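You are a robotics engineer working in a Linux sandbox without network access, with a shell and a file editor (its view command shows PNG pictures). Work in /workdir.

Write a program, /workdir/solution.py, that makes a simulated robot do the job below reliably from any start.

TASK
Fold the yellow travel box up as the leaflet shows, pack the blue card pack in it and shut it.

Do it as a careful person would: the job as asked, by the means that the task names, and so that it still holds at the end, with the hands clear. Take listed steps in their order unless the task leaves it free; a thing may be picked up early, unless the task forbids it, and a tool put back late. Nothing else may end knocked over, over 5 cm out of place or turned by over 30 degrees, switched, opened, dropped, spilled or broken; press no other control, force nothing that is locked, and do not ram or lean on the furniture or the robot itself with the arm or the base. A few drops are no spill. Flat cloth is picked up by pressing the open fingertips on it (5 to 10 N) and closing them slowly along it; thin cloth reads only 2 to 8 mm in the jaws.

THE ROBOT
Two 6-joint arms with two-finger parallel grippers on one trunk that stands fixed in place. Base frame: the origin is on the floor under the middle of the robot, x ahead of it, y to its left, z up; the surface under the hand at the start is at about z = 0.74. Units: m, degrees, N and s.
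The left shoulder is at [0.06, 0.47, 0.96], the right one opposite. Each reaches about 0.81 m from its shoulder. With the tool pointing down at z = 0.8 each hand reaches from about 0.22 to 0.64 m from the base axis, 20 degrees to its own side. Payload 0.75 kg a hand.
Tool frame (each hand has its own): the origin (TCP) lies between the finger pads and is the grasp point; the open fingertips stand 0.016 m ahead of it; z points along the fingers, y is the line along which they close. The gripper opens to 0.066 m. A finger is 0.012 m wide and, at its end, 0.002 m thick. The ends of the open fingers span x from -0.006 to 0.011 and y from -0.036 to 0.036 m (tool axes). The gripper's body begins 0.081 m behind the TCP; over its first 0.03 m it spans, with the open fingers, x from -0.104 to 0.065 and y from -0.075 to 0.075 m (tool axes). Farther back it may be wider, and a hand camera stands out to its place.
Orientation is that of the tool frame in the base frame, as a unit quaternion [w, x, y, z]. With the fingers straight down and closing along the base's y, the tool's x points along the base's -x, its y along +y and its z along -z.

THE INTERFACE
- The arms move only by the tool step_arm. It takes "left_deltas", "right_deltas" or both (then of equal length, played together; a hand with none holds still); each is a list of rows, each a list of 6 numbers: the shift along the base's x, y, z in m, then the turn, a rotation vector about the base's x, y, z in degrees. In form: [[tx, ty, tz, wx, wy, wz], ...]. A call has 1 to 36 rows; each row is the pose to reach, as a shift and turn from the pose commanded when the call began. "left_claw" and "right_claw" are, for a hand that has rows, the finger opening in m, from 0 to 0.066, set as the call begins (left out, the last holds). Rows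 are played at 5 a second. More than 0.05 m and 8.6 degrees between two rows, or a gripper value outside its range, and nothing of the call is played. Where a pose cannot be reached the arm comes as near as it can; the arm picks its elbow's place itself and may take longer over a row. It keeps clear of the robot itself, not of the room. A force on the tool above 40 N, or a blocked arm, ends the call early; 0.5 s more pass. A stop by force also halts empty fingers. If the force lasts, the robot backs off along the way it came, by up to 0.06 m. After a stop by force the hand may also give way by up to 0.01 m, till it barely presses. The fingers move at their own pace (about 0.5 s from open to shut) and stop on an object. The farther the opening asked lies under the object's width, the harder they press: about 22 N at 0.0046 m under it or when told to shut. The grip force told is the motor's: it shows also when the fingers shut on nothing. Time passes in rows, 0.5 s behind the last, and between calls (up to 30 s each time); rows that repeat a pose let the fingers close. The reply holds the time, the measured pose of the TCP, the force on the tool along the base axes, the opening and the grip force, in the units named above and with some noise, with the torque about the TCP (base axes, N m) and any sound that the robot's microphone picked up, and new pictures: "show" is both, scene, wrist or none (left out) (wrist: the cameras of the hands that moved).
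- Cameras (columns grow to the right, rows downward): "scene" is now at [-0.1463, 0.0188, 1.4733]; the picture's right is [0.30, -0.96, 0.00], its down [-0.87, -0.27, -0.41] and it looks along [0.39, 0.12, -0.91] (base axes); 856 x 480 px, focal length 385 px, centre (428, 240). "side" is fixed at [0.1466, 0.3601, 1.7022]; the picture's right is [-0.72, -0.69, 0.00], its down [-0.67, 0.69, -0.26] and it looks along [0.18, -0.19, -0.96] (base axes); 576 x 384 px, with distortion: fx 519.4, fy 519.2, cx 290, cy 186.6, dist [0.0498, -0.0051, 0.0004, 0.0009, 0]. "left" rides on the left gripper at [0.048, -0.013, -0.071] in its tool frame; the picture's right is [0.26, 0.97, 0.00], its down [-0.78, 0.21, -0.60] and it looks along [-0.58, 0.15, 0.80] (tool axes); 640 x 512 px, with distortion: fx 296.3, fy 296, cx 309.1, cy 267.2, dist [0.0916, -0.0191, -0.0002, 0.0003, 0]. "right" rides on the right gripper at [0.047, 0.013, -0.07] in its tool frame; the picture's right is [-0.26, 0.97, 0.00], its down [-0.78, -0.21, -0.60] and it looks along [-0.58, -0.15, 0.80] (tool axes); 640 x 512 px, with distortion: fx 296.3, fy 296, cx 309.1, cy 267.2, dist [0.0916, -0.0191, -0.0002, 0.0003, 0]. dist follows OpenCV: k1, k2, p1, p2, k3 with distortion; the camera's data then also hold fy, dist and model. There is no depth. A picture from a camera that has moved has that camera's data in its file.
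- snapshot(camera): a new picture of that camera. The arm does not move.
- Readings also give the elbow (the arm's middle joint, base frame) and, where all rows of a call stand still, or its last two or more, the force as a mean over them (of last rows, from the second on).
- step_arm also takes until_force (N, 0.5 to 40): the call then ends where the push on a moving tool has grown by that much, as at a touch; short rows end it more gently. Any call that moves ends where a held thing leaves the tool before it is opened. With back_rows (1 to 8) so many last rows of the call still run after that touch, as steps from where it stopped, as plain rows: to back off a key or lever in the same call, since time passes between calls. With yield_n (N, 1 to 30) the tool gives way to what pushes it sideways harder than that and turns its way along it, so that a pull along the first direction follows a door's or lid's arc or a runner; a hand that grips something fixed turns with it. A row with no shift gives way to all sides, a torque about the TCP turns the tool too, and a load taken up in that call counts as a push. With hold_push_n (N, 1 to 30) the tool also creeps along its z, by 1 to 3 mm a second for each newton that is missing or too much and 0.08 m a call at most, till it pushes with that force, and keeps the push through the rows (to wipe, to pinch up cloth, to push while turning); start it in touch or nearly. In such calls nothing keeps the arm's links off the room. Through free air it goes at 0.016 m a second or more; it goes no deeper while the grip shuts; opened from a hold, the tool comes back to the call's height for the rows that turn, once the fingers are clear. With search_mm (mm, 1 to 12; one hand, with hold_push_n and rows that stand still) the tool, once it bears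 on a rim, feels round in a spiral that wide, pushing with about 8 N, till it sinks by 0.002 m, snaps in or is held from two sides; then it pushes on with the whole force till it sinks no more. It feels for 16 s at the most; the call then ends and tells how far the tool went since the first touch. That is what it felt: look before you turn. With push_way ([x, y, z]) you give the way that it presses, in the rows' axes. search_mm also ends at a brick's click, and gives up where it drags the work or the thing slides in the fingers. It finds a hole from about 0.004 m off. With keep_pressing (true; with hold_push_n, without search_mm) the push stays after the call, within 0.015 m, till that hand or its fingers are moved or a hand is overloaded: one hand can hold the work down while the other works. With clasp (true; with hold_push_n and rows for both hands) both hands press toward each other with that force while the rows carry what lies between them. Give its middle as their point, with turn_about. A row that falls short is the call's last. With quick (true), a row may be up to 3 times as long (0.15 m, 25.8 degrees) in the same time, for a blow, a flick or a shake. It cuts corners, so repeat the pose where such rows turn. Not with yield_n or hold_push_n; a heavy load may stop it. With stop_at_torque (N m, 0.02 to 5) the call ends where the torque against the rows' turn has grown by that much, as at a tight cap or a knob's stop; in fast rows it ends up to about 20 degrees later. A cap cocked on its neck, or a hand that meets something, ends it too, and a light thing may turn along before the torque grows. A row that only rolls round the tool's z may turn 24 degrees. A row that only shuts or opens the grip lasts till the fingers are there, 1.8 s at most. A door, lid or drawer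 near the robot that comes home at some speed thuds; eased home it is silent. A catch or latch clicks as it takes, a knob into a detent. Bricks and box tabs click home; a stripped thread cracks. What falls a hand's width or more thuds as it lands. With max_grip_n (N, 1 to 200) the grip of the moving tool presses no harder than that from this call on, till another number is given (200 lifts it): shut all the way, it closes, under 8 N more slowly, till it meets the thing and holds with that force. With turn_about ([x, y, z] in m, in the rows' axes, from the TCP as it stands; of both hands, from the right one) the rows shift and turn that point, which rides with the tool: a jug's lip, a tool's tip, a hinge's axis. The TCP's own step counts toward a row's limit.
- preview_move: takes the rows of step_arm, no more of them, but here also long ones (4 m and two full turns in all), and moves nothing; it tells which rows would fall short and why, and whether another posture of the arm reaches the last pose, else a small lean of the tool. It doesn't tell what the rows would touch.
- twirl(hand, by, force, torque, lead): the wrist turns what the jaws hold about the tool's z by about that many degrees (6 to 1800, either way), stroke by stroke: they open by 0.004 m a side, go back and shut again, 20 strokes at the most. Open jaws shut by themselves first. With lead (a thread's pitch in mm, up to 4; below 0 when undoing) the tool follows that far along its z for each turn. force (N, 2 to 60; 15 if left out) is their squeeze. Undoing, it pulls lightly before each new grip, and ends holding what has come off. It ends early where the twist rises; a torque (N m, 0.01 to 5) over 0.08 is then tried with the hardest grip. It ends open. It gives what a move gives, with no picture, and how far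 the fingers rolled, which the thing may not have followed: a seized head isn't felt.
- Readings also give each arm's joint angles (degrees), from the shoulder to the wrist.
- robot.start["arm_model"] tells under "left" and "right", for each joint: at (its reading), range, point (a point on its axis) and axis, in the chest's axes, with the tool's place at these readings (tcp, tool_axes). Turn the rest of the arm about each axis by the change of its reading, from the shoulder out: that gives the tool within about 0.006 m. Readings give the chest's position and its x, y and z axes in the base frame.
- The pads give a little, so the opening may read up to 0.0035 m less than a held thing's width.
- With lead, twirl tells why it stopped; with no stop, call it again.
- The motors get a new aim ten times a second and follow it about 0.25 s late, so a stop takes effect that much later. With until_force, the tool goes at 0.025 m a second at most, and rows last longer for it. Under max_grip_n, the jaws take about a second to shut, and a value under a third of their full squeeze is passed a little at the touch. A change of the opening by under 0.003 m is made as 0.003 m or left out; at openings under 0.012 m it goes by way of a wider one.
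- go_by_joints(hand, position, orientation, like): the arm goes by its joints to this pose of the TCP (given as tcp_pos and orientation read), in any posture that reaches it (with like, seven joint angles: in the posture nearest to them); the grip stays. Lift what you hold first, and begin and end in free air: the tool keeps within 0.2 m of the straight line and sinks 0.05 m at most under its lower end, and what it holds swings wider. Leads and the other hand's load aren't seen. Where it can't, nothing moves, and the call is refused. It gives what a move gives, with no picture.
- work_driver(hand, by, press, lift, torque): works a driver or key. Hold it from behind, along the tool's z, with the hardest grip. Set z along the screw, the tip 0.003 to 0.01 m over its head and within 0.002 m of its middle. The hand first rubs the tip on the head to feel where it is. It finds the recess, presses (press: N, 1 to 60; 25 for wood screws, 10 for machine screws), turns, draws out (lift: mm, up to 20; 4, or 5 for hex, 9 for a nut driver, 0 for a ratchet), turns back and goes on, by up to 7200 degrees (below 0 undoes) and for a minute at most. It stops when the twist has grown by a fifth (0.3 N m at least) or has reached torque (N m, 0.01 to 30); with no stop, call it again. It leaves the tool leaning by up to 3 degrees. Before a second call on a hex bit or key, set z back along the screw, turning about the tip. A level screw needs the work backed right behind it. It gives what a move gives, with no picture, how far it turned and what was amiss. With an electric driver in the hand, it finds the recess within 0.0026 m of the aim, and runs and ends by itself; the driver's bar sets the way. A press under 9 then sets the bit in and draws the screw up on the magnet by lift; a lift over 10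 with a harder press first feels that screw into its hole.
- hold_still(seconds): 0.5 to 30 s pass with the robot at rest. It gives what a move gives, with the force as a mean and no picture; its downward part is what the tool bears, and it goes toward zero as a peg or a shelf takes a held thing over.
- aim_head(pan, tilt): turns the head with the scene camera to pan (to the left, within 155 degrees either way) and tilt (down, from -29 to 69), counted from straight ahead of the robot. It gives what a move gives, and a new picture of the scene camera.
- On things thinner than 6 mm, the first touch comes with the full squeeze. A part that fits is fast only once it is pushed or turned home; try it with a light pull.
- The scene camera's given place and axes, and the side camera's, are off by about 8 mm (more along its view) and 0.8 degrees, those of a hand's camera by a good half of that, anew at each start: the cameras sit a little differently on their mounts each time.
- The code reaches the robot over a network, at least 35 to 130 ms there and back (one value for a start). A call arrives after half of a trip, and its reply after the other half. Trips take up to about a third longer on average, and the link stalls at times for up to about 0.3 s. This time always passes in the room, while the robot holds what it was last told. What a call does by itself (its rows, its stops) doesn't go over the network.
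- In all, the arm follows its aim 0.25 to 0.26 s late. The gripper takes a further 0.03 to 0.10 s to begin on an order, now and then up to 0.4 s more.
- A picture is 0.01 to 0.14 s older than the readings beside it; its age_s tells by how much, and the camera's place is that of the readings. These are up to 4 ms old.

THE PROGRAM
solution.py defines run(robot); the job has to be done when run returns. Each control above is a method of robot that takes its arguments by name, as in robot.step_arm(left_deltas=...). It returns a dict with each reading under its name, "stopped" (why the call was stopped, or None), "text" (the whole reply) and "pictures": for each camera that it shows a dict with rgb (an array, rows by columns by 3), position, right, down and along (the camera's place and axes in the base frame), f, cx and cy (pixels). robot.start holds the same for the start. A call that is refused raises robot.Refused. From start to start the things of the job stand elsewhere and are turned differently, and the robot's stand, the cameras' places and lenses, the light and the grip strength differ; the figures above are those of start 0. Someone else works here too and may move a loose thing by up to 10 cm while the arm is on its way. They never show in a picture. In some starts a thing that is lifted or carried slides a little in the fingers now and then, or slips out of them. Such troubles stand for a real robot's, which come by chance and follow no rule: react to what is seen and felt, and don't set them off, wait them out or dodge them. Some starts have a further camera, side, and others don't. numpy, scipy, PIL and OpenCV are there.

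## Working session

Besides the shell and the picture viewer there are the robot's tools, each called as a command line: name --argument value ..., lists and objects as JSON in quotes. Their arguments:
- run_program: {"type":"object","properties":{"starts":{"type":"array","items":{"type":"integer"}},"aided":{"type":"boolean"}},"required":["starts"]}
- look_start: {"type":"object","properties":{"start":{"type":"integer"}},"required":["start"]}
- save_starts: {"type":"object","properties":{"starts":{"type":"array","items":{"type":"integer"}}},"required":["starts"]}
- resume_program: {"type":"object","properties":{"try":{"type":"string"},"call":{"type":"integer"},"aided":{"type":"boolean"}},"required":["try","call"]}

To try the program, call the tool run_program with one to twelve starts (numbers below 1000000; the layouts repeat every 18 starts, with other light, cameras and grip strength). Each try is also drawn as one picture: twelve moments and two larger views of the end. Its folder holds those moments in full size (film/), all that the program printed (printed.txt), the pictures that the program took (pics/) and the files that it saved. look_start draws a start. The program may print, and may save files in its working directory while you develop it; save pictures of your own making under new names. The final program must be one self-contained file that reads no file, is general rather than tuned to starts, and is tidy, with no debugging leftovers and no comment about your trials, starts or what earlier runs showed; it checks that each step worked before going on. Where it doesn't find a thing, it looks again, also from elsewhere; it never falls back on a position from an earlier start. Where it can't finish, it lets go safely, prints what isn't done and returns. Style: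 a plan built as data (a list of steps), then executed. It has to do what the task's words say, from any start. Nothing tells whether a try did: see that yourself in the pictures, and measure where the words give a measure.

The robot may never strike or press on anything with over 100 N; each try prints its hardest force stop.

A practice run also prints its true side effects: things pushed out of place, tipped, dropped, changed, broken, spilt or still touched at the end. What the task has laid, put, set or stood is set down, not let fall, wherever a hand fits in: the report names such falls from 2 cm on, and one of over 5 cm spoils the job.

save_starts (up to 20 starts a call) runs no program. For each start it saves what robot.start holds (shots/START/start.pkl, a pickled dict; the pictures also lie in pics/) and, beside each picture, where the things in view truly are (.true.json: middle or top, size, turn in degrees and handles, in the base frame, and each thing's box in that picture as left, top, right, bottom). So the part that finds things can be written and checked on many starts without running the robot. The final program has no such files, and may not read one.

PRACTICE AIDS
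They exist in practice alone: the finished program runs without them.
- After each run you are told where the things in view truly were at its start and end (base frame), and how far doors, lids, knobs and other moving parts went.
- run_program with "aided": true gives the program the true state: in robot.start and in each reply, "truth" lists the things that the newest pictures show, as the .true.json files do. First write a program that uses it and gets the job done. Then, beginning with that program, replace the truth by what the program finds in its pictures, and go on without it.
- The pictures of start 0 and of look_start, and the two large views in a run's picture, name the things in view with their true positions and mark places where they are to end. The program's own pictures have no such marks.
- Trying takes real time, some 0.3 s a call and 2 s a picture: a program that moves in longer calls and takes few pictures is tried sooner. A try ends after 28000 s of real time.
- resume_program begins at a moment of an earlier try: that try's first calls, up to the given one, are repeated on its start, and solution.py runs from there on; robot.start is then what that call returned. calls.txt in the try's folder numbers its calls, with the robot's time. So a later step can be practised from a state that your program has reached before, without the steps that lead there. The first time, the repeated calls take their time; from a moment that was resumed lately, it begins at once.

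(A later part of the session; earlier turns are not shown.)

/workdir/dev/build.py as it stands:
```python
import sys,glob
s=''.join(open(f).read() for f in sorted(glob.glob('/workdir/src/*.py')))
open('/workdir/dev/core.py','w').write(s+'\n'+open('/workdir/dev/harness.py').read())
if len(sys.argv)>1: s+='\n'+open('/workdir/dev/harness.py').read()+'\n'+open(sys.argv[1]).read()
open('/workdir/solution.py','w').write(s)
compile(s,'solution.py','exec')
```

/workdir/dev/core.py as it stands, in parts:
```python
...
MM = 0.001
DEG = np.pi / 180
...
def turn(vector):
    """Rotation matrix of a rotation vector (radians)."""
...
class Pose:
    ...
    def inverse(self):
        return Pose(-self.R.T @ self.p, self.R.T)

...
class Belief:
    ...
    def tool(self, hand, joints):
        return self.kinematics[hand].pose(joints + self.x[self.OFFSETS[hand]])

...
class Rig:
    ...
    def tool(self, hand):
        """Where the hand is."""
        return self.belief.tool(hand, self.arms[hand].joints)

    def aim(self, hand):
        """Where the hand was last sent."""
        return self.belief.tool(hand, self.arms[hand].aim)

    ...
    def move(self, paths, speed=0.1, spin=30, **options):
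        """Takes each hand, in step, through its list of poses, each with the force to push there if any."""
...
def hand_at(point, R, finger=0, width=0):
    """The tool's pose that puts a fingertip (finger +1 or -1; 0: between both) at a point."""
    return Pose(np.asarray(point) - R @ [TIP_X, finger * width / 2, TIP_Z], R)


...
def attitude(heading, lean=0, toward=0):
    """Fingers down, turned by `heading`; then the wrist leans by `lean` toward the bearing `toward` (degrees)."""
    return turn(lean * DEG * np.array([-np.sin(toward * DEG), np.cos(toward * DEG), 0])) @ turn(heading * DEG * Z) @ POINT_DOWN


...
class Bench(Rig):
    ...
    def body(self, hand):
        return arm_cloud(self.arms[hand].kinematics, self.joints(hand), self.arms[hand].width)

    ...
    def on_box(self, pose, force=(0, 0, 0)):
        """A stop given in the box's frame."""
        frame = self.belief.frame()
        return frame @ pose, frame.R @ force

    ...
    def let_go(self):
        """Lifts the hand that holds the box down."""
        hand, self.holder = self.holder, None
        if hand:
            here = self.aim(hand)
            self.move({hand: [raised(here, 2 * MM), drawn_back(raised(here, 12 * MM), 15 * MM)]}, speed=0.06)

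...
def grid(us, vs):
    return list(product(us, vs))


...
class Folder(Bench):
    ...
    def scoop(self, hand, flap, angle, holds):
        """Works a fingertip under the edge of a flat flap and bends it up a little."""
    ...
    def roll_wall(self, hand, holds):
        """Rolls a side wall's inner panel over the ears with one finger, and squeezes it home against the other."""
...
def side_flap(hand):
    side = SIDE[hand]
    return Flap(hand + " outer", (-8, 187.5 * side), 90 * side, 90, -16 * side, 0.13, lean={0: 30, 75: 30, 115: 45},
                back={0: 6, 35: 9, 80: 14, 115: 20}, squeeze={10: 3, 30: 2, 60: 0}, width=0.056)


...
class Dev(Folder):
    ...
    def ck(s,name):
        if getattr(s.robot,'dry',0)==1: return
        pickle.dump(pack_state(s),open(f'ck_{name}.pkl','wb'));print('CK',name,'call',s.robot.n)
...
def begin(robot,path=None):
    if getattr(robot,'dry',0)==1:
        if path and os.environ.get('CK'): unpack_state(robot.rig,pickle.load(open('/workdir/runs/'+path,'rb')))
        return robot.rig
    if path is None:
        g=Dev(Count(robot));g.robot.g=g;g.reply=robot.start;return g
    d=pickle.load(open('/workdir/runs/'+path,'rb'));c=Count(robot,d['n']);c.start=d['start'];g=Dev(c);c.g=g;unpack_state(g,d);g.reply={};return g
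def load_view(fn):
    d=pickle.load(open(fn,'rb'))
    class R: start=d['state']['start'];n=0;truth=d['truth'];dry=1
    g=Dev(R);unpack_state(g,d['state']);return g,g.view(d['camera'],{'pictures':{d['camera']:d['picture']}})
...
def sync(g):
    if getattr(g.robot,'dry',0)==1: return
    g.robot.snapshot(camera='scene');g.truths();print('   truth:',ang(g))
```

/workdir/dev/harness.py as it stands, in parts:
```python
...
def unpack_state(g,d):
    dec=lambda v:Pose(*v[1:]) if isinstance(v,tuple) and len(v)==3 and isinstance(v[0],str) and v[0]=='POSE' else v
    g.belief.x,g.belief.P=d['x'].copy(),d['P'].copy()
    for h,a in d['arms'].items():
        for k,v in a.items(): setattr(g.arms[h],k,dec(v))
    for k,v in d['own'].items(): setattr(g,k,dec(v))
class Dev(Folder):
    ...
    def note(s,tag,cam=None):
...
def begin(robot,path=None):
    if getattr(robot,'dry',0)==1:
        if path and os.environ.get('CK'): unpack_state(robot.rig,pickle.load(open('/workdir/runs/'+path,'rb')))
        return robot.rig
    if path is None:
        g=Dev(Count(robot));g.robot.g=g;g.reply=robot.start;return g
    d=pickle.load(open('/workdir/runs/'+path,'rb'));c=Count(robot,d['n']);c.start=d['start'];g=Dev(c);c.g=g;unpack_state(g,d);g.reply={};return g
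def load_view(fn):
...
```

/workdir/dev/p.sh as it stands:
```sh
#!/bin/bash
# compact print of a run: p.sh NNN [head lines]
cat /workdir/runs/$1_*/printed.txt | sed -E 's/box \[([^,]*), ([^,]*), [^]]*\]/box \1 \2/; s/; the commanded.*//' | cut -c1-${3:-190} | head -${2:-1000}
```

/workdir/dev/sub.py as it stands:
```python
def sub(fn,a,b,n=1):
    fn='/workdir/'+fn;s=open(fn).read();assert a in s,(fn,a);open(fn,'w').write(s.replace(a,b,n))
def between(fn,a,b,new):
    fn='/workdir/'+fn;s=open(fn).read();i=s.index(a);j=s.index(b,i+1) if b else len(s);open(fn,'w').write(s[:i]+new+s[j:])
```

resume_program --try "040_start10" --call 157 --aided true

```text
start 10: the program ran to its end; ended at 582 s after 73 calls; force stops 0; side effects: none; picture: runs/042_start10/film.png
truly, at the start (base frame, m): yellow travel box middle [0.398, 0.168, 0.741], turned -76.0 degrees; blue card pack middle [0.419, -0.208, 0.752], turned -86.0 degrees; yellow travel box inside top [0.402, 0.169, 0.742], turned -76.0 degrees; yellow travel box left outer wall middle [0.37, 0.279, 0.741], turned to -0.0 degrees (shut 90.0, open 0.0); yellow travel box left front ear middle [0.295, 0.258, 0.741], turned to -0.0 degrees (shut 90.0, open 0.0); yellow travel box left wall top middle [0.364, 0.304, 0.741], turned to 0.0 degrees (shut 90.0, open 0.0); yellow travel box left inner wall middle [0.357, 0.329, 0.741], turned to 0.0 degrees (shut 90.0, open 0.0); yellow travel box front wall middle [0.322, 0.149, 0.741], turned to 0.0 degrees (shut 90.0, open 0.0); yellow travel box left back ear middle [0.446, 0.297, 0.741], turned to 0.0 degrees (shut 90.0, open 0.0); yellow travel box back wall middle [0.475, 0.188, 0.741], turned to -0.0 degrees (shut 90.0, open 0.0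); yellow travel box right front ear middle [0.351, 0.04, 0.741], turned to -0.0 degrees (shut 90.0, open 0.0); yellow travel box left lid wing middle [0.529, 0.305, 0.741], turned to 0.0 degrees (shut 90.0, open 0.0); yellow travel box right inner wall middle [0.439, 0.008, 0.741], turned to 0.0 degrees (shut 90.0, open 0.0); yellow travel box right wall top middle [0.433, 0.033, 0.741], turned to 0.0 degrees (shut 90.0, open 0.0); yellow travel box right outer wall middle [0.427, 0.058, 0.741], turned to 0.0 degrees (shut 90.0, open 0.0); yellow travel box lid middle [0.551, 0.208, 0.741], turned to -0.0 degrees (shut 90.0, open 0.0)
truly, at the end (base frame, m): yellow travel box middle [0.422, 0.043, 0.741], turned -100.0 degrees; blue card pack middle [0.36, -0.25, 0.752], turned -86.0 degrees; yellow travel box inside top [0.426, 0.042, 0.742], turned -100.0 degrees; yellow travel box right front ear middle [0.374, -0.038, 0.764], turned to 90.1 degrees (shut 90.0, open 0.0); yellow travel box right back ear middle [0.44, -0.051, 0.766], turned to 89.5 degrees (shut 90.0, open 0.0); yellow travel box right outer wall middle [0.401, -0.07, 0.741], turned to 0.9 degrees (shut 90.0, open 0.0); yellow travel box front wall middle [0.365, 0.053, 0.764], turned to 87.4 degrees (shut 90.0, open 0.0); yellow travel box left inner wall middle [0.439, 0.141, 0.794], turned to 70.2 degrees (shut 90.0, open 0.0); yellow travel box left front ear middle [0.405, 0.136, 0.764], turned to 89.5 degrees (shut 90.0, open 0.0); yellow travel box right wall top middle [0.397, -0.095, 0.742], turned to -0.6 degrees (shut 90.0, open 0.0); yellow travel box left wall top middle [0.443, 0.161, 0.78], turned to 29.9 degrees (shut 90.0, open 0.0); yellow travel box back wall middle [0.48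, 0.032, 0.764], turned to 82.2 degrees (shut 90.0, open 0.0); yellow travel box left outer wall middle [0.44, 0.146, 0.76], turned to 51.7 degrees (shut 90.0, open 0.0); yellow travel box left lid wing middle [0.493, 0.128, 0.846], turned to 36.8 degrees (shut 90.0, open 0.0); yellow travel box right inner wall middle [0.392, -0.12, 0.742], turned to 0.6 degrees (shut 90.0, open 0.0); yellow travel box left back ear middle [0.472, 0.125, 0.766], turned to 85.8 degrees (shut 90.0, open 0.0)
truly, parts that move: yellow travel box left outer wall turns from 90 (shut) to 0 (open) degrees: -0 at the start, -0 to 90.6 on the way, 51.7 at the end; yellow travel box left front ear turns from 90 (shut) to 0 (open) degrees: -0 at the start, -0 to 91.5 on the way, 89.5 at the end; yellow travel box left wall top turns from 90 (shut) to 0 (open) degrees: 0 at the start, 0 to 62 on the way, 29.9 at the end; yellow travel box left inner wall turns from 90 (shut) to 0 (open) degrees: 0 at the start, 0 to 124.1 on the way, 70.2 at the end; yellow travel box front wall turns from 90 (shut) to 0 (open) degrees: 0 at the start, 0 to 91.9 on the way, 87.4 at the end; yellow travel box left back ear turns from 90 (shut) to 0 (open) degrees: 0 at the start, 0 to 98.2 on the way, 85.8 at the end; yellow travel box back wall turns from 90 (shut) to 0 (open) degrees: -0 at the start, -0 to 91.8 on the way, 82.2 at the end; yellow travel box right front ear turns from 90 (shut) to 0 (open) degrees: -0 at the start, -0 to 90.4 on the way, 90.1 at the end
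0 rfe=90 ri=1 rt=-1
CK left_up call 202
  chose right clear 12 cost 4.5 ease 18 tip [-20. -40.   1.] lean 15 to -90 cube 90 
[7] level: tip [-33.8 101.   32. ] f [-3.  1.  3.] w 50 box [0.423, 0.036, 0.741] -10 t0 back=77 front=88 lbe=98 lfe=91 li=14 lo=90 lt=62 lw=37 rbe=90 rfe=90 ri=1 rt=-1 | bel 421 45 -9 seen 134 0.81
CK level call 210
[8] down (54, 49, 22, 42): tip [-34.4  99.8  29.6] f [-2.  3.  3.] w 50 box [0.423, 0.036, 0.741] -10 t0 back=77 front=88 lbe=98 lfe=91 li=37 lo=91 lt=57 lw=37 rbe=90 rfe=90 ri=1 rt=-1 | bel 421 45 -9 seen 134 0.81
[9] down (55, 39, 12, 38): tip [-36.4  95.8  27.8] f [-1.  2.  3.] w 42 box [0.423, 0.036, 0.741] -10 t0 back=78 front=88 lbe=95 lfe=91 li=67 lo=91 lt=48 lw=37 rbe=90 rfe=90 ri=1 rt=-1 | bel 421 45 -9 seen 134 0.81
[10] down (60, 29, 6, 32): tip [-37.4  96.1  23.7] f [-1.  2.  2.] w 38 box [0.423, 0.036, 0.741] -10 t0 back=78 front=88 lbe=89 lfe=91 li=83 lo=88 lt=47 lw=37 rbe=90 rfe=90 ri=1 rt=-1 | bel 421 45 -9 seen 134 0.81
[11] down (67, 21, 2, 25): tip [-38.6  93.6  20.2] f [-2.  2.  3.] w 32 box [0.423, 0.036, 0.741] -10 t0 back=78 front=88 lbe=89 lfe=91 li=96 lo=89 lt=45 lw=37 rbe=90 rfe=90 ri=1 rt=-1 | bel 421 45 -9 seen 134 0.81
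[12] down (76, 17, 0, 16): tip [-38.7  79.5  19.1] f [-3.  1.  5.] w 24 box [0.423, 0.037, 0.741] -10 t0 back=79 front=88 lbe=89 lfe=91 li=106 lo=89 lt=43 lw=37 rbe=90 rfe=90 ri=1 rt=-1 | bel 421 45 -9 seen 134 0.81
  KEY 221 stopped in row 2 (left hand) the held thing left the tool; the commanded pose is now the measured one
[13] down (85, 16, 0, 6): tip [-37.2  83.9  20. ] f [ 1. -2. -1.] w 15 box [0.423, 0.036, 0.741] -10 t0 back=80 front=88 lbe=89 lfe=90 li=115 lo=90 lt=47 lw=37 rbe=90 rfe=90 ri=1 rt=-1 | bel 421 45 -9 seen 134 0.81
[14] shut: tip [-37.1  87.6  19.5] f [ 0. -1.  0.] w 5 box [0.424, 0.036, 0.741] -10 t0 back=82 front=88 lbe=90 lfe=90 li=124 lo=90 lt=55 lw=37 rbe=90 rfe=90 ri=1 rt=-1 | bel 421 45 -9 seen 134 0.81
[15] opened: tip [-37.   88.5  19.7] f [-2.  1. -1.] w 20 box [0.424, 0.042, 0.741] -11 t0 back=82 front=87 lbe=89 lfe=90 li=110 lo=89 lt=45 lw=37 rbe=90 rfe=90 ri=1 rt=-1 | bel 421 45 -9 seen 134 0.81
[16] done: tip [-52.6  81.1  86.3] f [ 3. -3. -2.] w 20 box [0.422, 0.043, 0.741] -10 t0 back=82 front=87 lbe=86 lfe=90 li=70 lo=52 lt=30 lw=37 rbe=90 rfe=90 ri=1 ro=1 rt=-1 | bel 420 51 -9 seen 163 0.60
   truth: box [0.422, 0.043, 0.741] -10 t0 back=82 front=87 lbe=86 lfe=90 li=70 lo=52 lt=30 lw=37 rbe=90 rfe=90 ri=1 ro=1 rt=-1
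CK left_down call 230
```

```bash
cd /workdir; dev/p.sh 042 22 200
```

```text
   truth: box 0.415 0.036 -8 t0 back=84 front=79 lbe=86 lfe=92 lid=7 rbe=90 rfe=90 ri=0 rt=-1 rw=0
  chose left clear 25 cost 1.8 ease 14 (0, -6, 0)
  chose right clear 25 cost 9.8 ease 17 tip [   0. -115.    1.] lean 30 to -90 cube -180 
[0] front: tip [-55.   57.8  34.4] f [-8.  6.  4.] w 0 box 0.42 0.034 -9 t0 back=84 front=92 lbe=86 lfe=92 lw=16 rbe=90 rfe=90 ri=0 rt=1 rw=0 | bel 415 43 -7 seen 140 0.74
[1] front 88±1: tip [-94.8  70.7  84.3] f [ 3. -2. -2.] w 0 box 0.42 0.034 -9 t0 back=84 front=88 lbe=86 lfe=92 lw=16 rbe=90 rfe=90 ri=0 rt=1 rw=0 | bel 419 42 -8 seen 139 0.75
   truth: box 0.42 0.034 -9 t0 back=84 front=88 lbe=86 lfe=92 lw=16 rbe=90 rfe=90 ri=0 rt=1 rw=0
  chose left clear 25 cost 0.0 ease 26 (0, 0, 0)
  chose right clear 25 cost 11.4 ease 18 tip [ -30. -140.    1.] lean 30 to -160 cube -87 
[2] back: tip [ 36.1  70.1 121.5] f [ 5. -1. -1.] w 0 box 0.42 0.036 -9 t0 back=92 lbe=86 lfe=91 lw=18 lid=15 rbe=90 rfe=90 ri=1 rt=-1 rw=0 | bel 422 42 -9 seen 191 0.95
[3] back 92±1: tip [ 87.1 120.8 146.7] f [ 6. -1. -1.] w 0 box 0.421 0.036 -9 t0 back=91 front=88 lbe=86 lw=18 lid=7 rbe=90 rfe=90 ri=2 rt=-1 rw=0 | bel 421 43 -8 seen 154 0.85
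   truth: box 0.421 0.036 -9 t0 back=91 front=88 lbe=86 lw=18 lid=7 rbe=90 rfe=90 ri=2 rt=-1 rw=0
CK nudged call 183
  chose left clear 11 cost 0.0 ease 31 [1]
  chose right clear 10 cost 3.5 ease 16 tip [-10. -40.   1.] lean 15 to -160 cube -1 
[4] wedged -0.6 -4.4 0.8: tip [ -8.6 183.2  -0.2] f [-1.  2.  2.] w 56 box 0.422 0.036 -10 t0 back=90 front=88 lbe=86 lfe=91 li=2 lo=4 lt=2 lw=18 lid=7 rbe=90 rfe=90 rt=-1 | bel 420 44 -9 seen 66 0.61
[5] left outer: tip [-6.6 97.2 82.2] f [-1.  3.  2.] w 56 box 0.422 0.036 -10 t0 back=74 front=88 lbe=88 lfe=91 li=2 lo=84 lt=3 lw=71 lid=4 rbe=90 rfe=90 rt=-1 | bel 420 44 -9 seen 66 0.61
[6] rest 46: tip [ -8.1 187.9  75.8] f [ 3. -2. -2.] w 56 box 0.422 0.036 -10 t0 back=78 front=88 lbe=86 lfe=91 li=1 lo=44 lt=1 lw=37 rbe=90 rfe=90 ri=1 rt=-1 | bel 420 45 -9 seen 171 0.65
   truth: box 0.422 0.036 -10 t0 back=78 front=88 lbe=86 lfe=91 li=1 lo=44 lt=1 lw=37 rbe=90 rfe=90 ri=1 rt=-1
CK left_up call 202
  chose right clear 12 cost 4.5 ease 18 tip [-20. -40.   1.] lean 15 to -90 cube 90 
[7] level: tip [-33.8 101.   32. ] f [-3.  1.  3.] w 50 box 0.423 0.036 -10 t0 back=77 front=88 lbe=98 lfe=91 li=14 lo=90 lt=62 lw=37 rbe=90 rfe=90 ri=1 rt=-1 | bel 421 45 -9 seen 134 0.81
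CK level call 210
```

View /workdir/runs/042_start10/sheet.png

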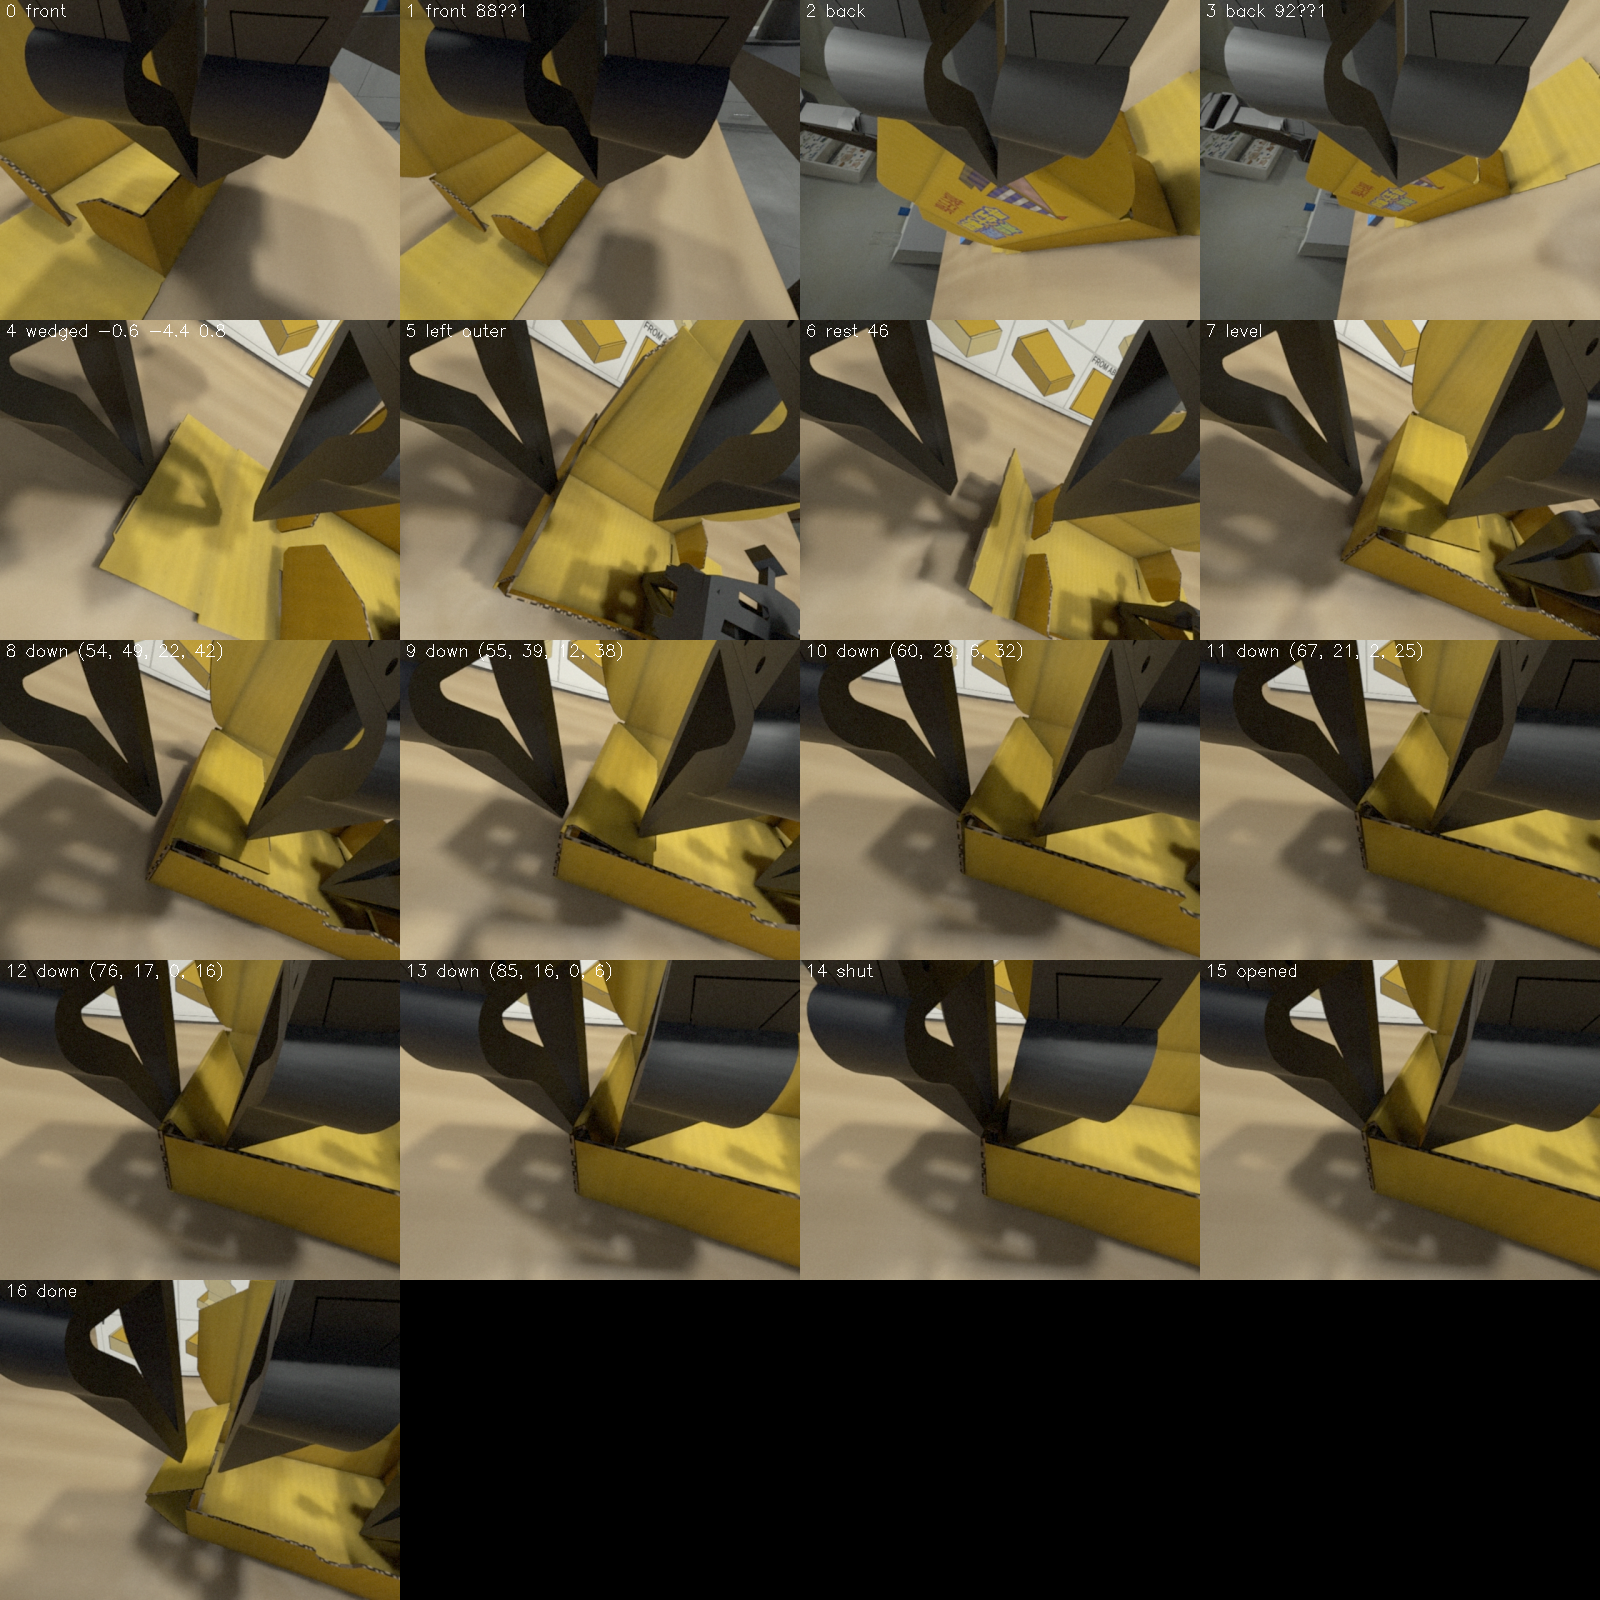

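```bash
cd /workdir; cat > dev/f5.py <<'E'
def run(robot):
    g=begin(robot,'042_start10/ck_nudged.pkl');sync(g)
    h='right';s=-1;holds=grid((-20,-10,0),-s*np.array([0,20,40,60]))
    g.scoop(h,side_flap(h),85,holds);sync(g);g.ck('right_up')
    g.roll_wall(h,holds);sync(g);g.ck('right_down')
E
python3 dev/build.py dev/f5.py; CK=1 python3 dev/dry.py dev/f5.py 10
```

```text
== layout 10
  chose right clear 15 cost 0.0 ease 16 [-1]
  chose left clear 10 cost 3.5 ease 25 tip [-10.  40.   1.] lean 15 to 160 cube 1 
   BIG ROW (np.float64(0.04702829976761703), np.float64(0.05089639133317686))
   FAILED the left hand has no room to work ['run', 'roll_wall', 'hold', 'choose', 'choose']
   calls 14 robot time 44 cpu 5
```

resume_program --try "042_start10" --call 183 --aided true

```text
start 10: the program crashed; ended at 580 s after 42 calls; force stops 1, the hardest at 40 N; side effects: travel box is still touched; travel box right side is still touched; travel box right inner is still touched; picture: runs/043_start10/film.png
truly, at the start (base frame, m): yellow travel box middle [0.398, 0.168, 0.741], turned -76.0 degrees; blue card pack middle [0.419, -0.208, 0.752], turned -86.0 degrees; yellow travel box inside top [0.402, 0.169, 0.742], turned -76.0 degrees; yellow travel box left outer wall middle [0.37, 0.279, 0.741], turned to -0.0 degrees (shut 90.0, open 0.0); yellow travel box left front ear middle [0.295, 0.258, 0.741], turned to -0.0 degrees (shut 90.0, open 0.0); yellow travel box left wall top middle [0.364, 0.304, 0.741], turned to 0.0 degrees (shut 90.0, open 0.0); yellow travel box left inner wall middle [0.357, 0.329, 0.741], turned to 0.0 degrees (shut 90.0, open 0.0); yellow travel box front wall middle [0.322, 0.149, 0.741], turned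 to 0.0 degrees (shut 90.0, open 0.0); yellow travel box left back ear middle [0.446, 0.297, 0.741], turned to 0.0 degrees (shut 90.0, open 0.0); yellow travel box back wall middle [0.475, 0.188, 0.741], turned to -0.0 degrees (shut 90.0, open 0.0); yellow travel box right front ear middle [0.351, 0.04, 0.741], turned to -0.0 degrees (shut 90.0, open 0.0); yellow travel box left lid wing middle [0.529, 0.305, 0.741], turned to 0.0 degrees (shut 90.0, open 0.0); yellow travel box right inner wall middle [0.439, 0.008, 0.741], turned to 0.0 degrees (shut 90.0, open 0.0); yellow travel box right wall top middle [0.433, 0.033, 0.741], turned to 0.0 degrees (shut 90.0, open 0.0); yellow travel box right outer wall middle [0.427, 0.058, 0.741], turned to 0.0 degrees (shut 90.0, open 0.0); yellow travel box lid middle [0.551, 0.208, 0.741], turned to -0.0 degrees (shut 90.0, open 0.0)
truly, at the end (base frame, m): yellow travel box middle [0.426, 0.04, 0.741], turned -96.0 degrees; blue card pack middle [0.36, -0.25, 0.752], turned -86.0 degrees; yellow travel box inside top [0.43, 0.039, 0.742], turned -96.0 degrees; yellow travel box right front ear middle [0.384, -0.045, 0.764], turned to 89.6 degrees (shut 90.0, open 0.0); yellow travel box right inner wall middle [0.417, -0.046, 0.766], turned to 109.4 degrees (shut 90.0, open 0.0); yellow travel box right outer wall middle [0.416, -0.05, 0.765], turned to 90.1 degrees (shut 90.0, open 0.0); yellow travel box right wall top middle [0.417, -0.048, 0.789], turned to 70.9 degrees (shut 90.0, open 0.0); yellow travel box left back ear middle [0.471, 0.126, 0.766], turned to 85.5 degrees (shut 90.0, open 0.0); yellow travel box front wall middle [0.37, 0.046, 0.764], turned to 87.5 degrees (shut 90.0, open 0.0); yellow travel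 box left outer wall middle [0.439, 0.154, 0.741], turned to 0.7 degrees (shut 90.0, open 0.0); yellow travel box right back ear middle [0.451, -0.052, 0.766], turned to 89.6 degrees (shut 90.0, open 0.0); yellow travel box back wall middle [0.485, 0.033, 0.764], turned to 83.6 degrees (shut 90.0, open 0.0); yellow travel box left wall top middle [0.442, 0.179, 0.742], turned to 0.1 degrees (shut 90.0, open 0.0); yellow travel box left inner wall middle [0.445, 0.204, 0.742], turned to 0.1 degrees (shut 90.0, open 0.0); yellow travel box right lid wing middle [0.476, -0.066, 0.845], turned to 8.1 degrees (shut 90.0, open 0.0); yellow travel box left lid wing middle [0.495, 0.131, 0.845], turned to 18.5 degrees (shut 90.0, open 0.0)
truly, parts that move: yellow travel box left outer wall turns from 90 (shut) to 0 (open) degrees: -0 at the start, -0 to 0.7 on the way, 0.7 at the end; yellow travel box left front ear turns from 90 (shut) to 0 (open) degrees: -0 at the start, -0 to 91.5 on the way, 91.4 at the end; yellow travel box left wall top turns from 90 (shut) to 0 (open) degrees: 0 at the start, 0 to 0.2 on the way, 0.1 at the end; yellow travel box left inner wall turns from 90 (shut) to 0 (open) degrees: 0 at the start, 0 to 0.2 on the way, 0.1 at the end; yellow travel box front wall turns from 90 (shut) to 0 (open) degrees: 0 at the start, 0 to 91.9 on the way, 87.5 at the end; yellow travel box left back ear turns from 90 (shut) to 0 (open) degrees: 0 at the start, 0 to 85.6 on the way, 85.5 at the end; yellow travel box back wall turns from 90 (shut) to 0 (open) degrees: -0 at the start, -0 to 91.8 on the way, 83.6 at the end; yellow travel box right front ear turns from 90 (shut) to 0 (open) degrees: -0 at the start, -0 to 90.4 on the way, 89.6 at the end
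26, 0.04, 0.741] -6 t0 back=80 front=88 lbe=86 lfe=91 rbe=94 rfe=90 ri=14 ro=90 rt=63 rw=8 | bel 425 47 -5 seen 111 0.84
CK level call 212
[4] down (54, 49, 22, 42): tip [ -34.2 -100.1   29.1] f [-2. -4.  3.] w 50 box [0.426, 0.04, 0.741] -6 t0 back=81 front=88 lbe=86 lfe=91 rbe=97 rfe=90 ri=20 ro=91 rt=74 rw=8 | bel 425 47 -5 seen 111 0.84
[5] down (55, 39, 12, 38): tip [-35.9 -96.4  29.7] f [-1. -4.  2.] w 42 box [0.426, 0.04, 0.741] -6 t0 back=82 front=88 lbe=86 lw=18 rbe=96 rfe=90 ri=41 ro=90 rt=71 rw=8 | bel 425 47 -5 seen 111 0.84
[6] down (60, 29, 6, 32): tip [-37.5 -96.1  24.3] f [-2. -3.  3.] w 38 box [0.426, 0.04, 0.741] -6 t0 back=82 front=88 lbe=86 lw=18 rbe=91 rfe=90 ri=55 ro=89 rt=75 rw=8 | bel 425 47 -5 seen 111 0.84
[7] down (67, 21, 2, 25): tip [-38.  -96.1  19.7] f [-2. -3.  2.] w 32 box [0.426, 0.04, 0.741] -6 t0 back=83 front=88 lbe=86 lw=18 rbe=89 rfe=90 ri=66 ro=88 rt=78 rw=8 | bel 425 47 -5 seen 111 0.84
[8] down (76, 17, 0, 16): tip [-38.6 -82.4  17.4] f [-1. -3.  2.] w 25 box [0.426, 0.04, 0.741] -6 t0 back=83 front=88 lbe=86 lw=18 rbe=89 rfe=90 ri=76 ro=88 rt=79 rw=8 | bel 425 47 -5 seen 111 0.84
[9] down (85, 16, 0, 6): tip [-40.  -84.6  17.4] f [ 2.  6. -3.] w 14 box [0.426, 0.04, 0.741] -6 t0 back=83 front=88 lbe=86 lw=18 rbe=89 rfe=89 ri=88 ro=89 rt=80 rw=8 | bel 425 47 -5 seen 111 0.84
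  KEY 225 stops so far 1, the hardest at 40 N
  KEY 225 stopped in row 1 (left hand) the force on the tool passed its limit at 40 N (the readings are from after the stop); the commanded pose is now the measured one
Traceback (most recent call last):
  File "solution.py", line 1564, in run
    g.roll_wall(h,holds);sync(g);g.ck('right_down')
    ~~~~~~~~~~~^^^^^^^^^
  File "solution.py", line 1348, in roll_wall
    self.move({hand: [self.aim(hand)]}, grip={hand: 0}, pause=5)
    ~~~~~~~~~^^^^^^^^^^^^^^^^^^^^^^^^^^^^^^^^^^^^^^^^^^^^^^^^^^^
  File "solution.py", line 823, in move
    self.follow(rows, **options)
    ~~~~~~~~~~~^^^^^^^^^^^^^^^^^
  File "solution.py", line 860, in follow
    raise Failed(f"a move was cut short: {trouble}")
<run_path>.Failed: a move was cut short: stopped in row 1 (left hand): the force on the tool passed its limit at 40 N (the readings are from after the stop); the commanded pose is now the measured one
```

```bash
cd /workdir; dev/p.sh 043 11 200; tail -n 4 runs/043_start10/calls.txt | cut -c1-600
```

```text
   truth: box 0.421 0.036 -9 t0 back=91 front=88 lbe=86 lw=18 lid=7 rbe=90 rfe=90 ri=2 rt=-1 rw=0
  chose right clear 15 cost 0.0 ease 16 [-1]
  chose left clear 10 cost 3.5 ease 25 tip [-10.  40.   1.] lean 15 to 160 cube 1 
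[0] wedged 3.1 -1.8 4.3: tip [  -4.9 -185.7    3.2] f [ 2.  2. -2.] w 56 box 0.423 0.038 -8 t0 back=90 front=88 lbe=86 lfe=91 lid=7 rbe=90 rfe=90 ri=1 ro=3 rt=1 rw=0 | bel 423 46 -7 seen 63 0.66
[1] right outer: tip [-10.3 -96.4  80.6] f [-2. -3.  1.] w 56 box 0.426 0.04 -6 t0 back=79 front=88 lbe=86 lfe=91 lid=4 rbe=90 rfe=90 ri=4 ro=82 rt=4 rw=8 | bel 423 46 -7 seen 63 0.66
[2] rest 46: tip [ -11.6 -188.5   77.4] f [ 2.  2. -1.] w 56 box 0.426 0.04 -6 t0 back=79 front=88 lbe=86 lfe=91 rbe=90 rfe=90 ri=1 ro=42 rt=1 rw=8 | bel 424 46 -6 seen 126 0.53
   truth: box 0.426 0.04 -6 t0 back=79 front=88 lbe=86 lfe=91 rbe=90 rfe=90 ri=1 ro=42 rt=1 rw=8
CK right_up call 204
  chose left clear 8 cost 3.8 ease 24 tip [-10.  40.   1.] lean 15 to 125 cube -91 
[3] level: tip [ -33.7 -102.2   32.8] f [-1. -3.  2.] w 50 box 0.426 0.04 -6 t0 back=80 front=88 lbe=86 lfe=91 rbe=94 rfe=90 ri=14 ro=90 rt=63 rw=8 | bel 425 47 -5 seen 111 0.84
CK level call 212
222 578.2 s snapshot
223 579.3 s step_arm
224 579.3 s snapshot
225 580.2 s step_arm
```

View /workdir/runs/043_start10/sheet.png

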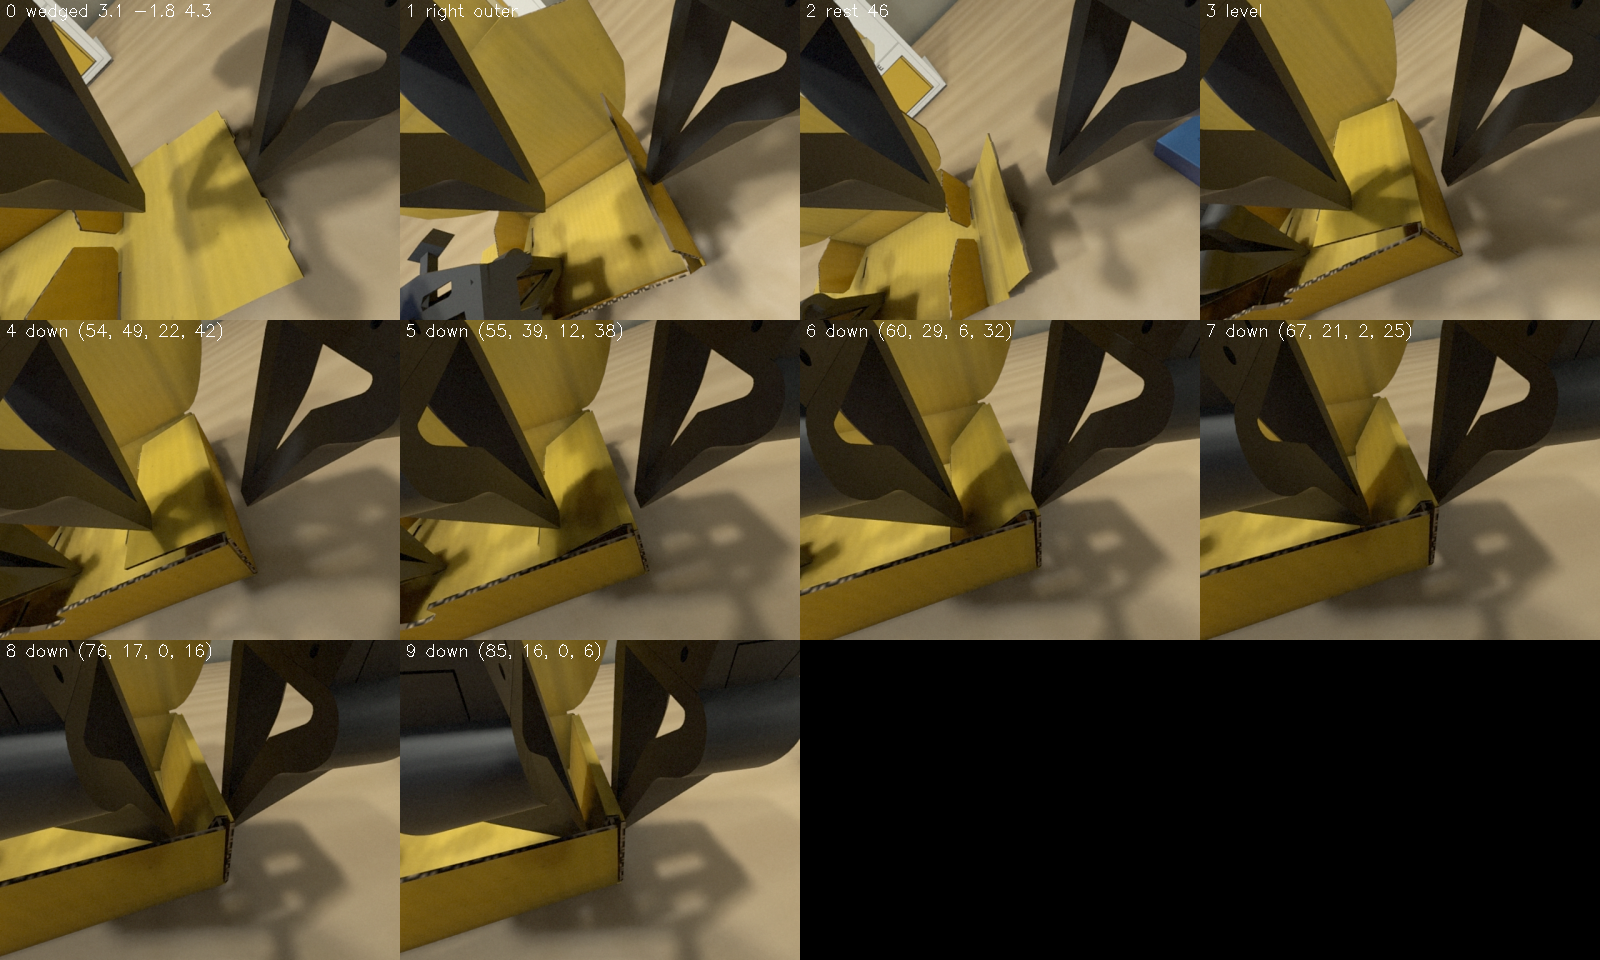

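```bash
cd /workdir; cat > /tmp/a.py <<'E'
import sys;sys.path.insert(0,'/workdir/dev')
from core import *
L=pickle.load(open('/workdir/runs/043_start10/log.pkl','rb'))
for n,k,d in L[-16:]: print(n,k,d['left'][2],d['right'][2])
g,v=load_view('/workdir/runs/043_start10/views/224_right.pkl')
a,b=g.body('left'),g.body('right');d,i=cKDTree(a).query(b);k=d.argmin();print(d[k],g.tool('right').inverse()(b[k])*1e3,g.tool('left').inverse()(a[i[k]])*1e3)
E
python3 /tmp/a.py; ls runs/043_start10/film
```

```text
201 step_arm [-0.2  0.9 22.2] [1.2 0.3 2. ]
202 step_arm [-1.3  0.3 22. ] [ 1.9  2.  -1.5]
205 step_arm [ 1.7 -1.5 -2.1] [ 2.5  0.5 -1.7]
206 step_arm [ 0.  -0.5 -1.9] [ 1.6  1.4 -1.7]
207 step_arm [ 0.4 -0.8  0.9] [ 0.9  0.6 -2. ]
208 step_arm [-0.1  2.6 20.9] [ 2.6  1.1 -1.9]
209 step_arm [-0.2  3.5 21.4] [ 2.6  1.5 -2. ]
210 step_arm [-2.1  2.2 21. ] [-1.  -0.9  1.3]
211 step_arm [-1.5  2.7 21.9] [-1.  -2.7  2.1]
213 step_arm [-2.3  4.2 22.3] [-2.5 -4.   2.7]
215 step_arm [-2.7  3.8 22.5] [-1.6 -3.7  2.5]
217 step_arm [-2.   2.1 22.9] [-1.8 -3.1  2.6]
219 step_arm [-1.3  2.5 22.5] [-2.3 -2.9  2.2]
221 step_arm [-1.2  2.4 22.1] [-1.  -3.2  1.8]
223 step_arm [-0.5  2.7 23.5] [ 2.7  5.3 -2.6]
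225 step_arm [-0.8  1.3  5.9] [-0.6 -1.8  4.1]
0.010744230975284924 [-30.84  72.16 -66.2 ] [ 68.52  -7.33 -76.27]
00_444s.png
01_468s.png
02_468s.png
03_493s.png
04_500s.png
05_500s.png
06_500s.png
07_528s.png
08_548s.png
09_577s.png
10_577s.png
11_580s.png
```

```bash
cd /workdir; grep -l SOUND runs/*/printed.txt | head; grep -h SOUND runs/*/printed.txt | head -5; grep -h KEY runs/*/printed.txt | cut -d' ' -f5- | cut -c1-60 | sort | uniq -c | sort -rn | head -20; python3 -c "
import cv2
a=cv2.imread('runs/043_start10/film.png');print(a.shape)
b=cv2.imread('runs/043_start10/film/11_580s.png');print(b.shape)"
```

```text
      8 taken 
      3 stops so far 1, the hardest at 40 N
      2 stops so far 1
      2 stopped in row 4 (left hand) the held thing left the tool; t
      1 stopped in row 7 (left hand) the held thing left the tool; t
      1 stopped in row 4 (left hand) the arm was blocked (hand on so
      1 stopped in row 3 (left hand) the held thing left the tool; t
      1 stopped in row 2 (left hand) the held thing left the tool; t
      1 stopped in row 17 (left hand) the arm was blocked; the comma
      1 stopped in row 16 (left hand) the force on the tool passed i
      1 stopped in row 10 (right hand) the force on the tool passed 
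      1 stopped in row 1 (left hand) the force on the tool passed it
      1 right_mean force [-2.32, -3.33, 9.55]
      1 left_mean force [1.47, -0.44, -0.66]
      1 left hand out of reach, approached as far as the arm can row
(1000, 1280, 3)
(400, 640, 3)
```

View /workdir/runs/043_start10/film/11_580s.png

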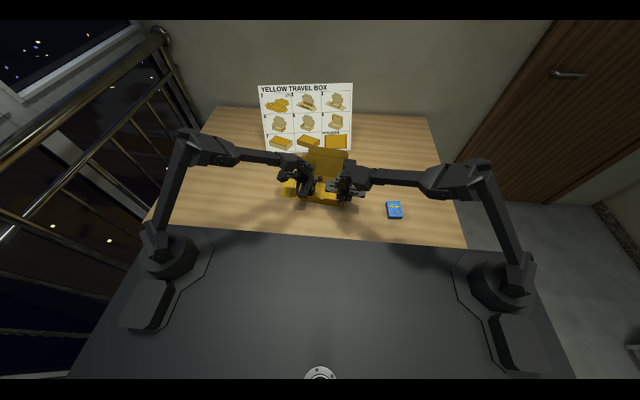

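```bash
cd /workdir; python3 - <<'E'
import sys;sys.path.insert(0,'dev')
from sub import *
sub('dev/harness.py',"unpack_state(robot.rig,pickle.load(open('/workdir/runs/'+path,'rb')))","unpack_state(robot.rig,load_state(path))")
sub('dev/harness.py',"d=pickle.load(open('/workdir/runs/'+path,'rb'));c=Count","d=load_state(path);c=Count")
open('dev/harness.py','a').write('''def load_state(path):
    d=pickle.load(open('/workdir/runs/'+path,'rb'));return d.get('state',d)
''')
E
cat > dev/f6.py <<'E'
def run(robot):
    g=begin(robot,'043_start10/views/224_right.pkl');h='right';side=-1;g.active=h
    def stop(v,w,lean,width,*push):
        R=turn(-12*DEG*Y)@attitude(0,lean,90*side)
        return g.on_box(hand_at(np.array([-32,v*side,w])*MM,R,-side,width*MM),(0,push[0]*side,push[1]))
    g.move({h:[stop(86,20,0,7,0,0)]},pause=2,speed=.02);g.note('centred')
    g.move({h:[g.aim(h)]},grip={h:.008},pause=5);g.note('8');print(g.reply['text'][:900])
    g.let_go();g.note('free')
    g.move({h:[g.aim(h)]},grip={h:0},pause=8,max_grip_n=8);g.note('shut %.0f'%g.reply['right_gripper_force'])
    for f in (8,16,24):
        g.move({h:[stop(86,16,0,7,0,-f)]},speed=.02,pause=2);g.note('push %d'%f)
    g.move({h:[g.aim(h)]},grip={h:0},pause=8,max_grip_n=200);g.note('shut %.0f'%g.reply['right_gripper_force'])
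    g.move({h:[stop(86,16,0,7,0,0)]},speed=.02)
    g.move({h:[g.aim(h)]},grip={h:.015},pause=3);g.note('open')
E
python3 dev/build.py dev/f6.py
```

```text
(no output)
```

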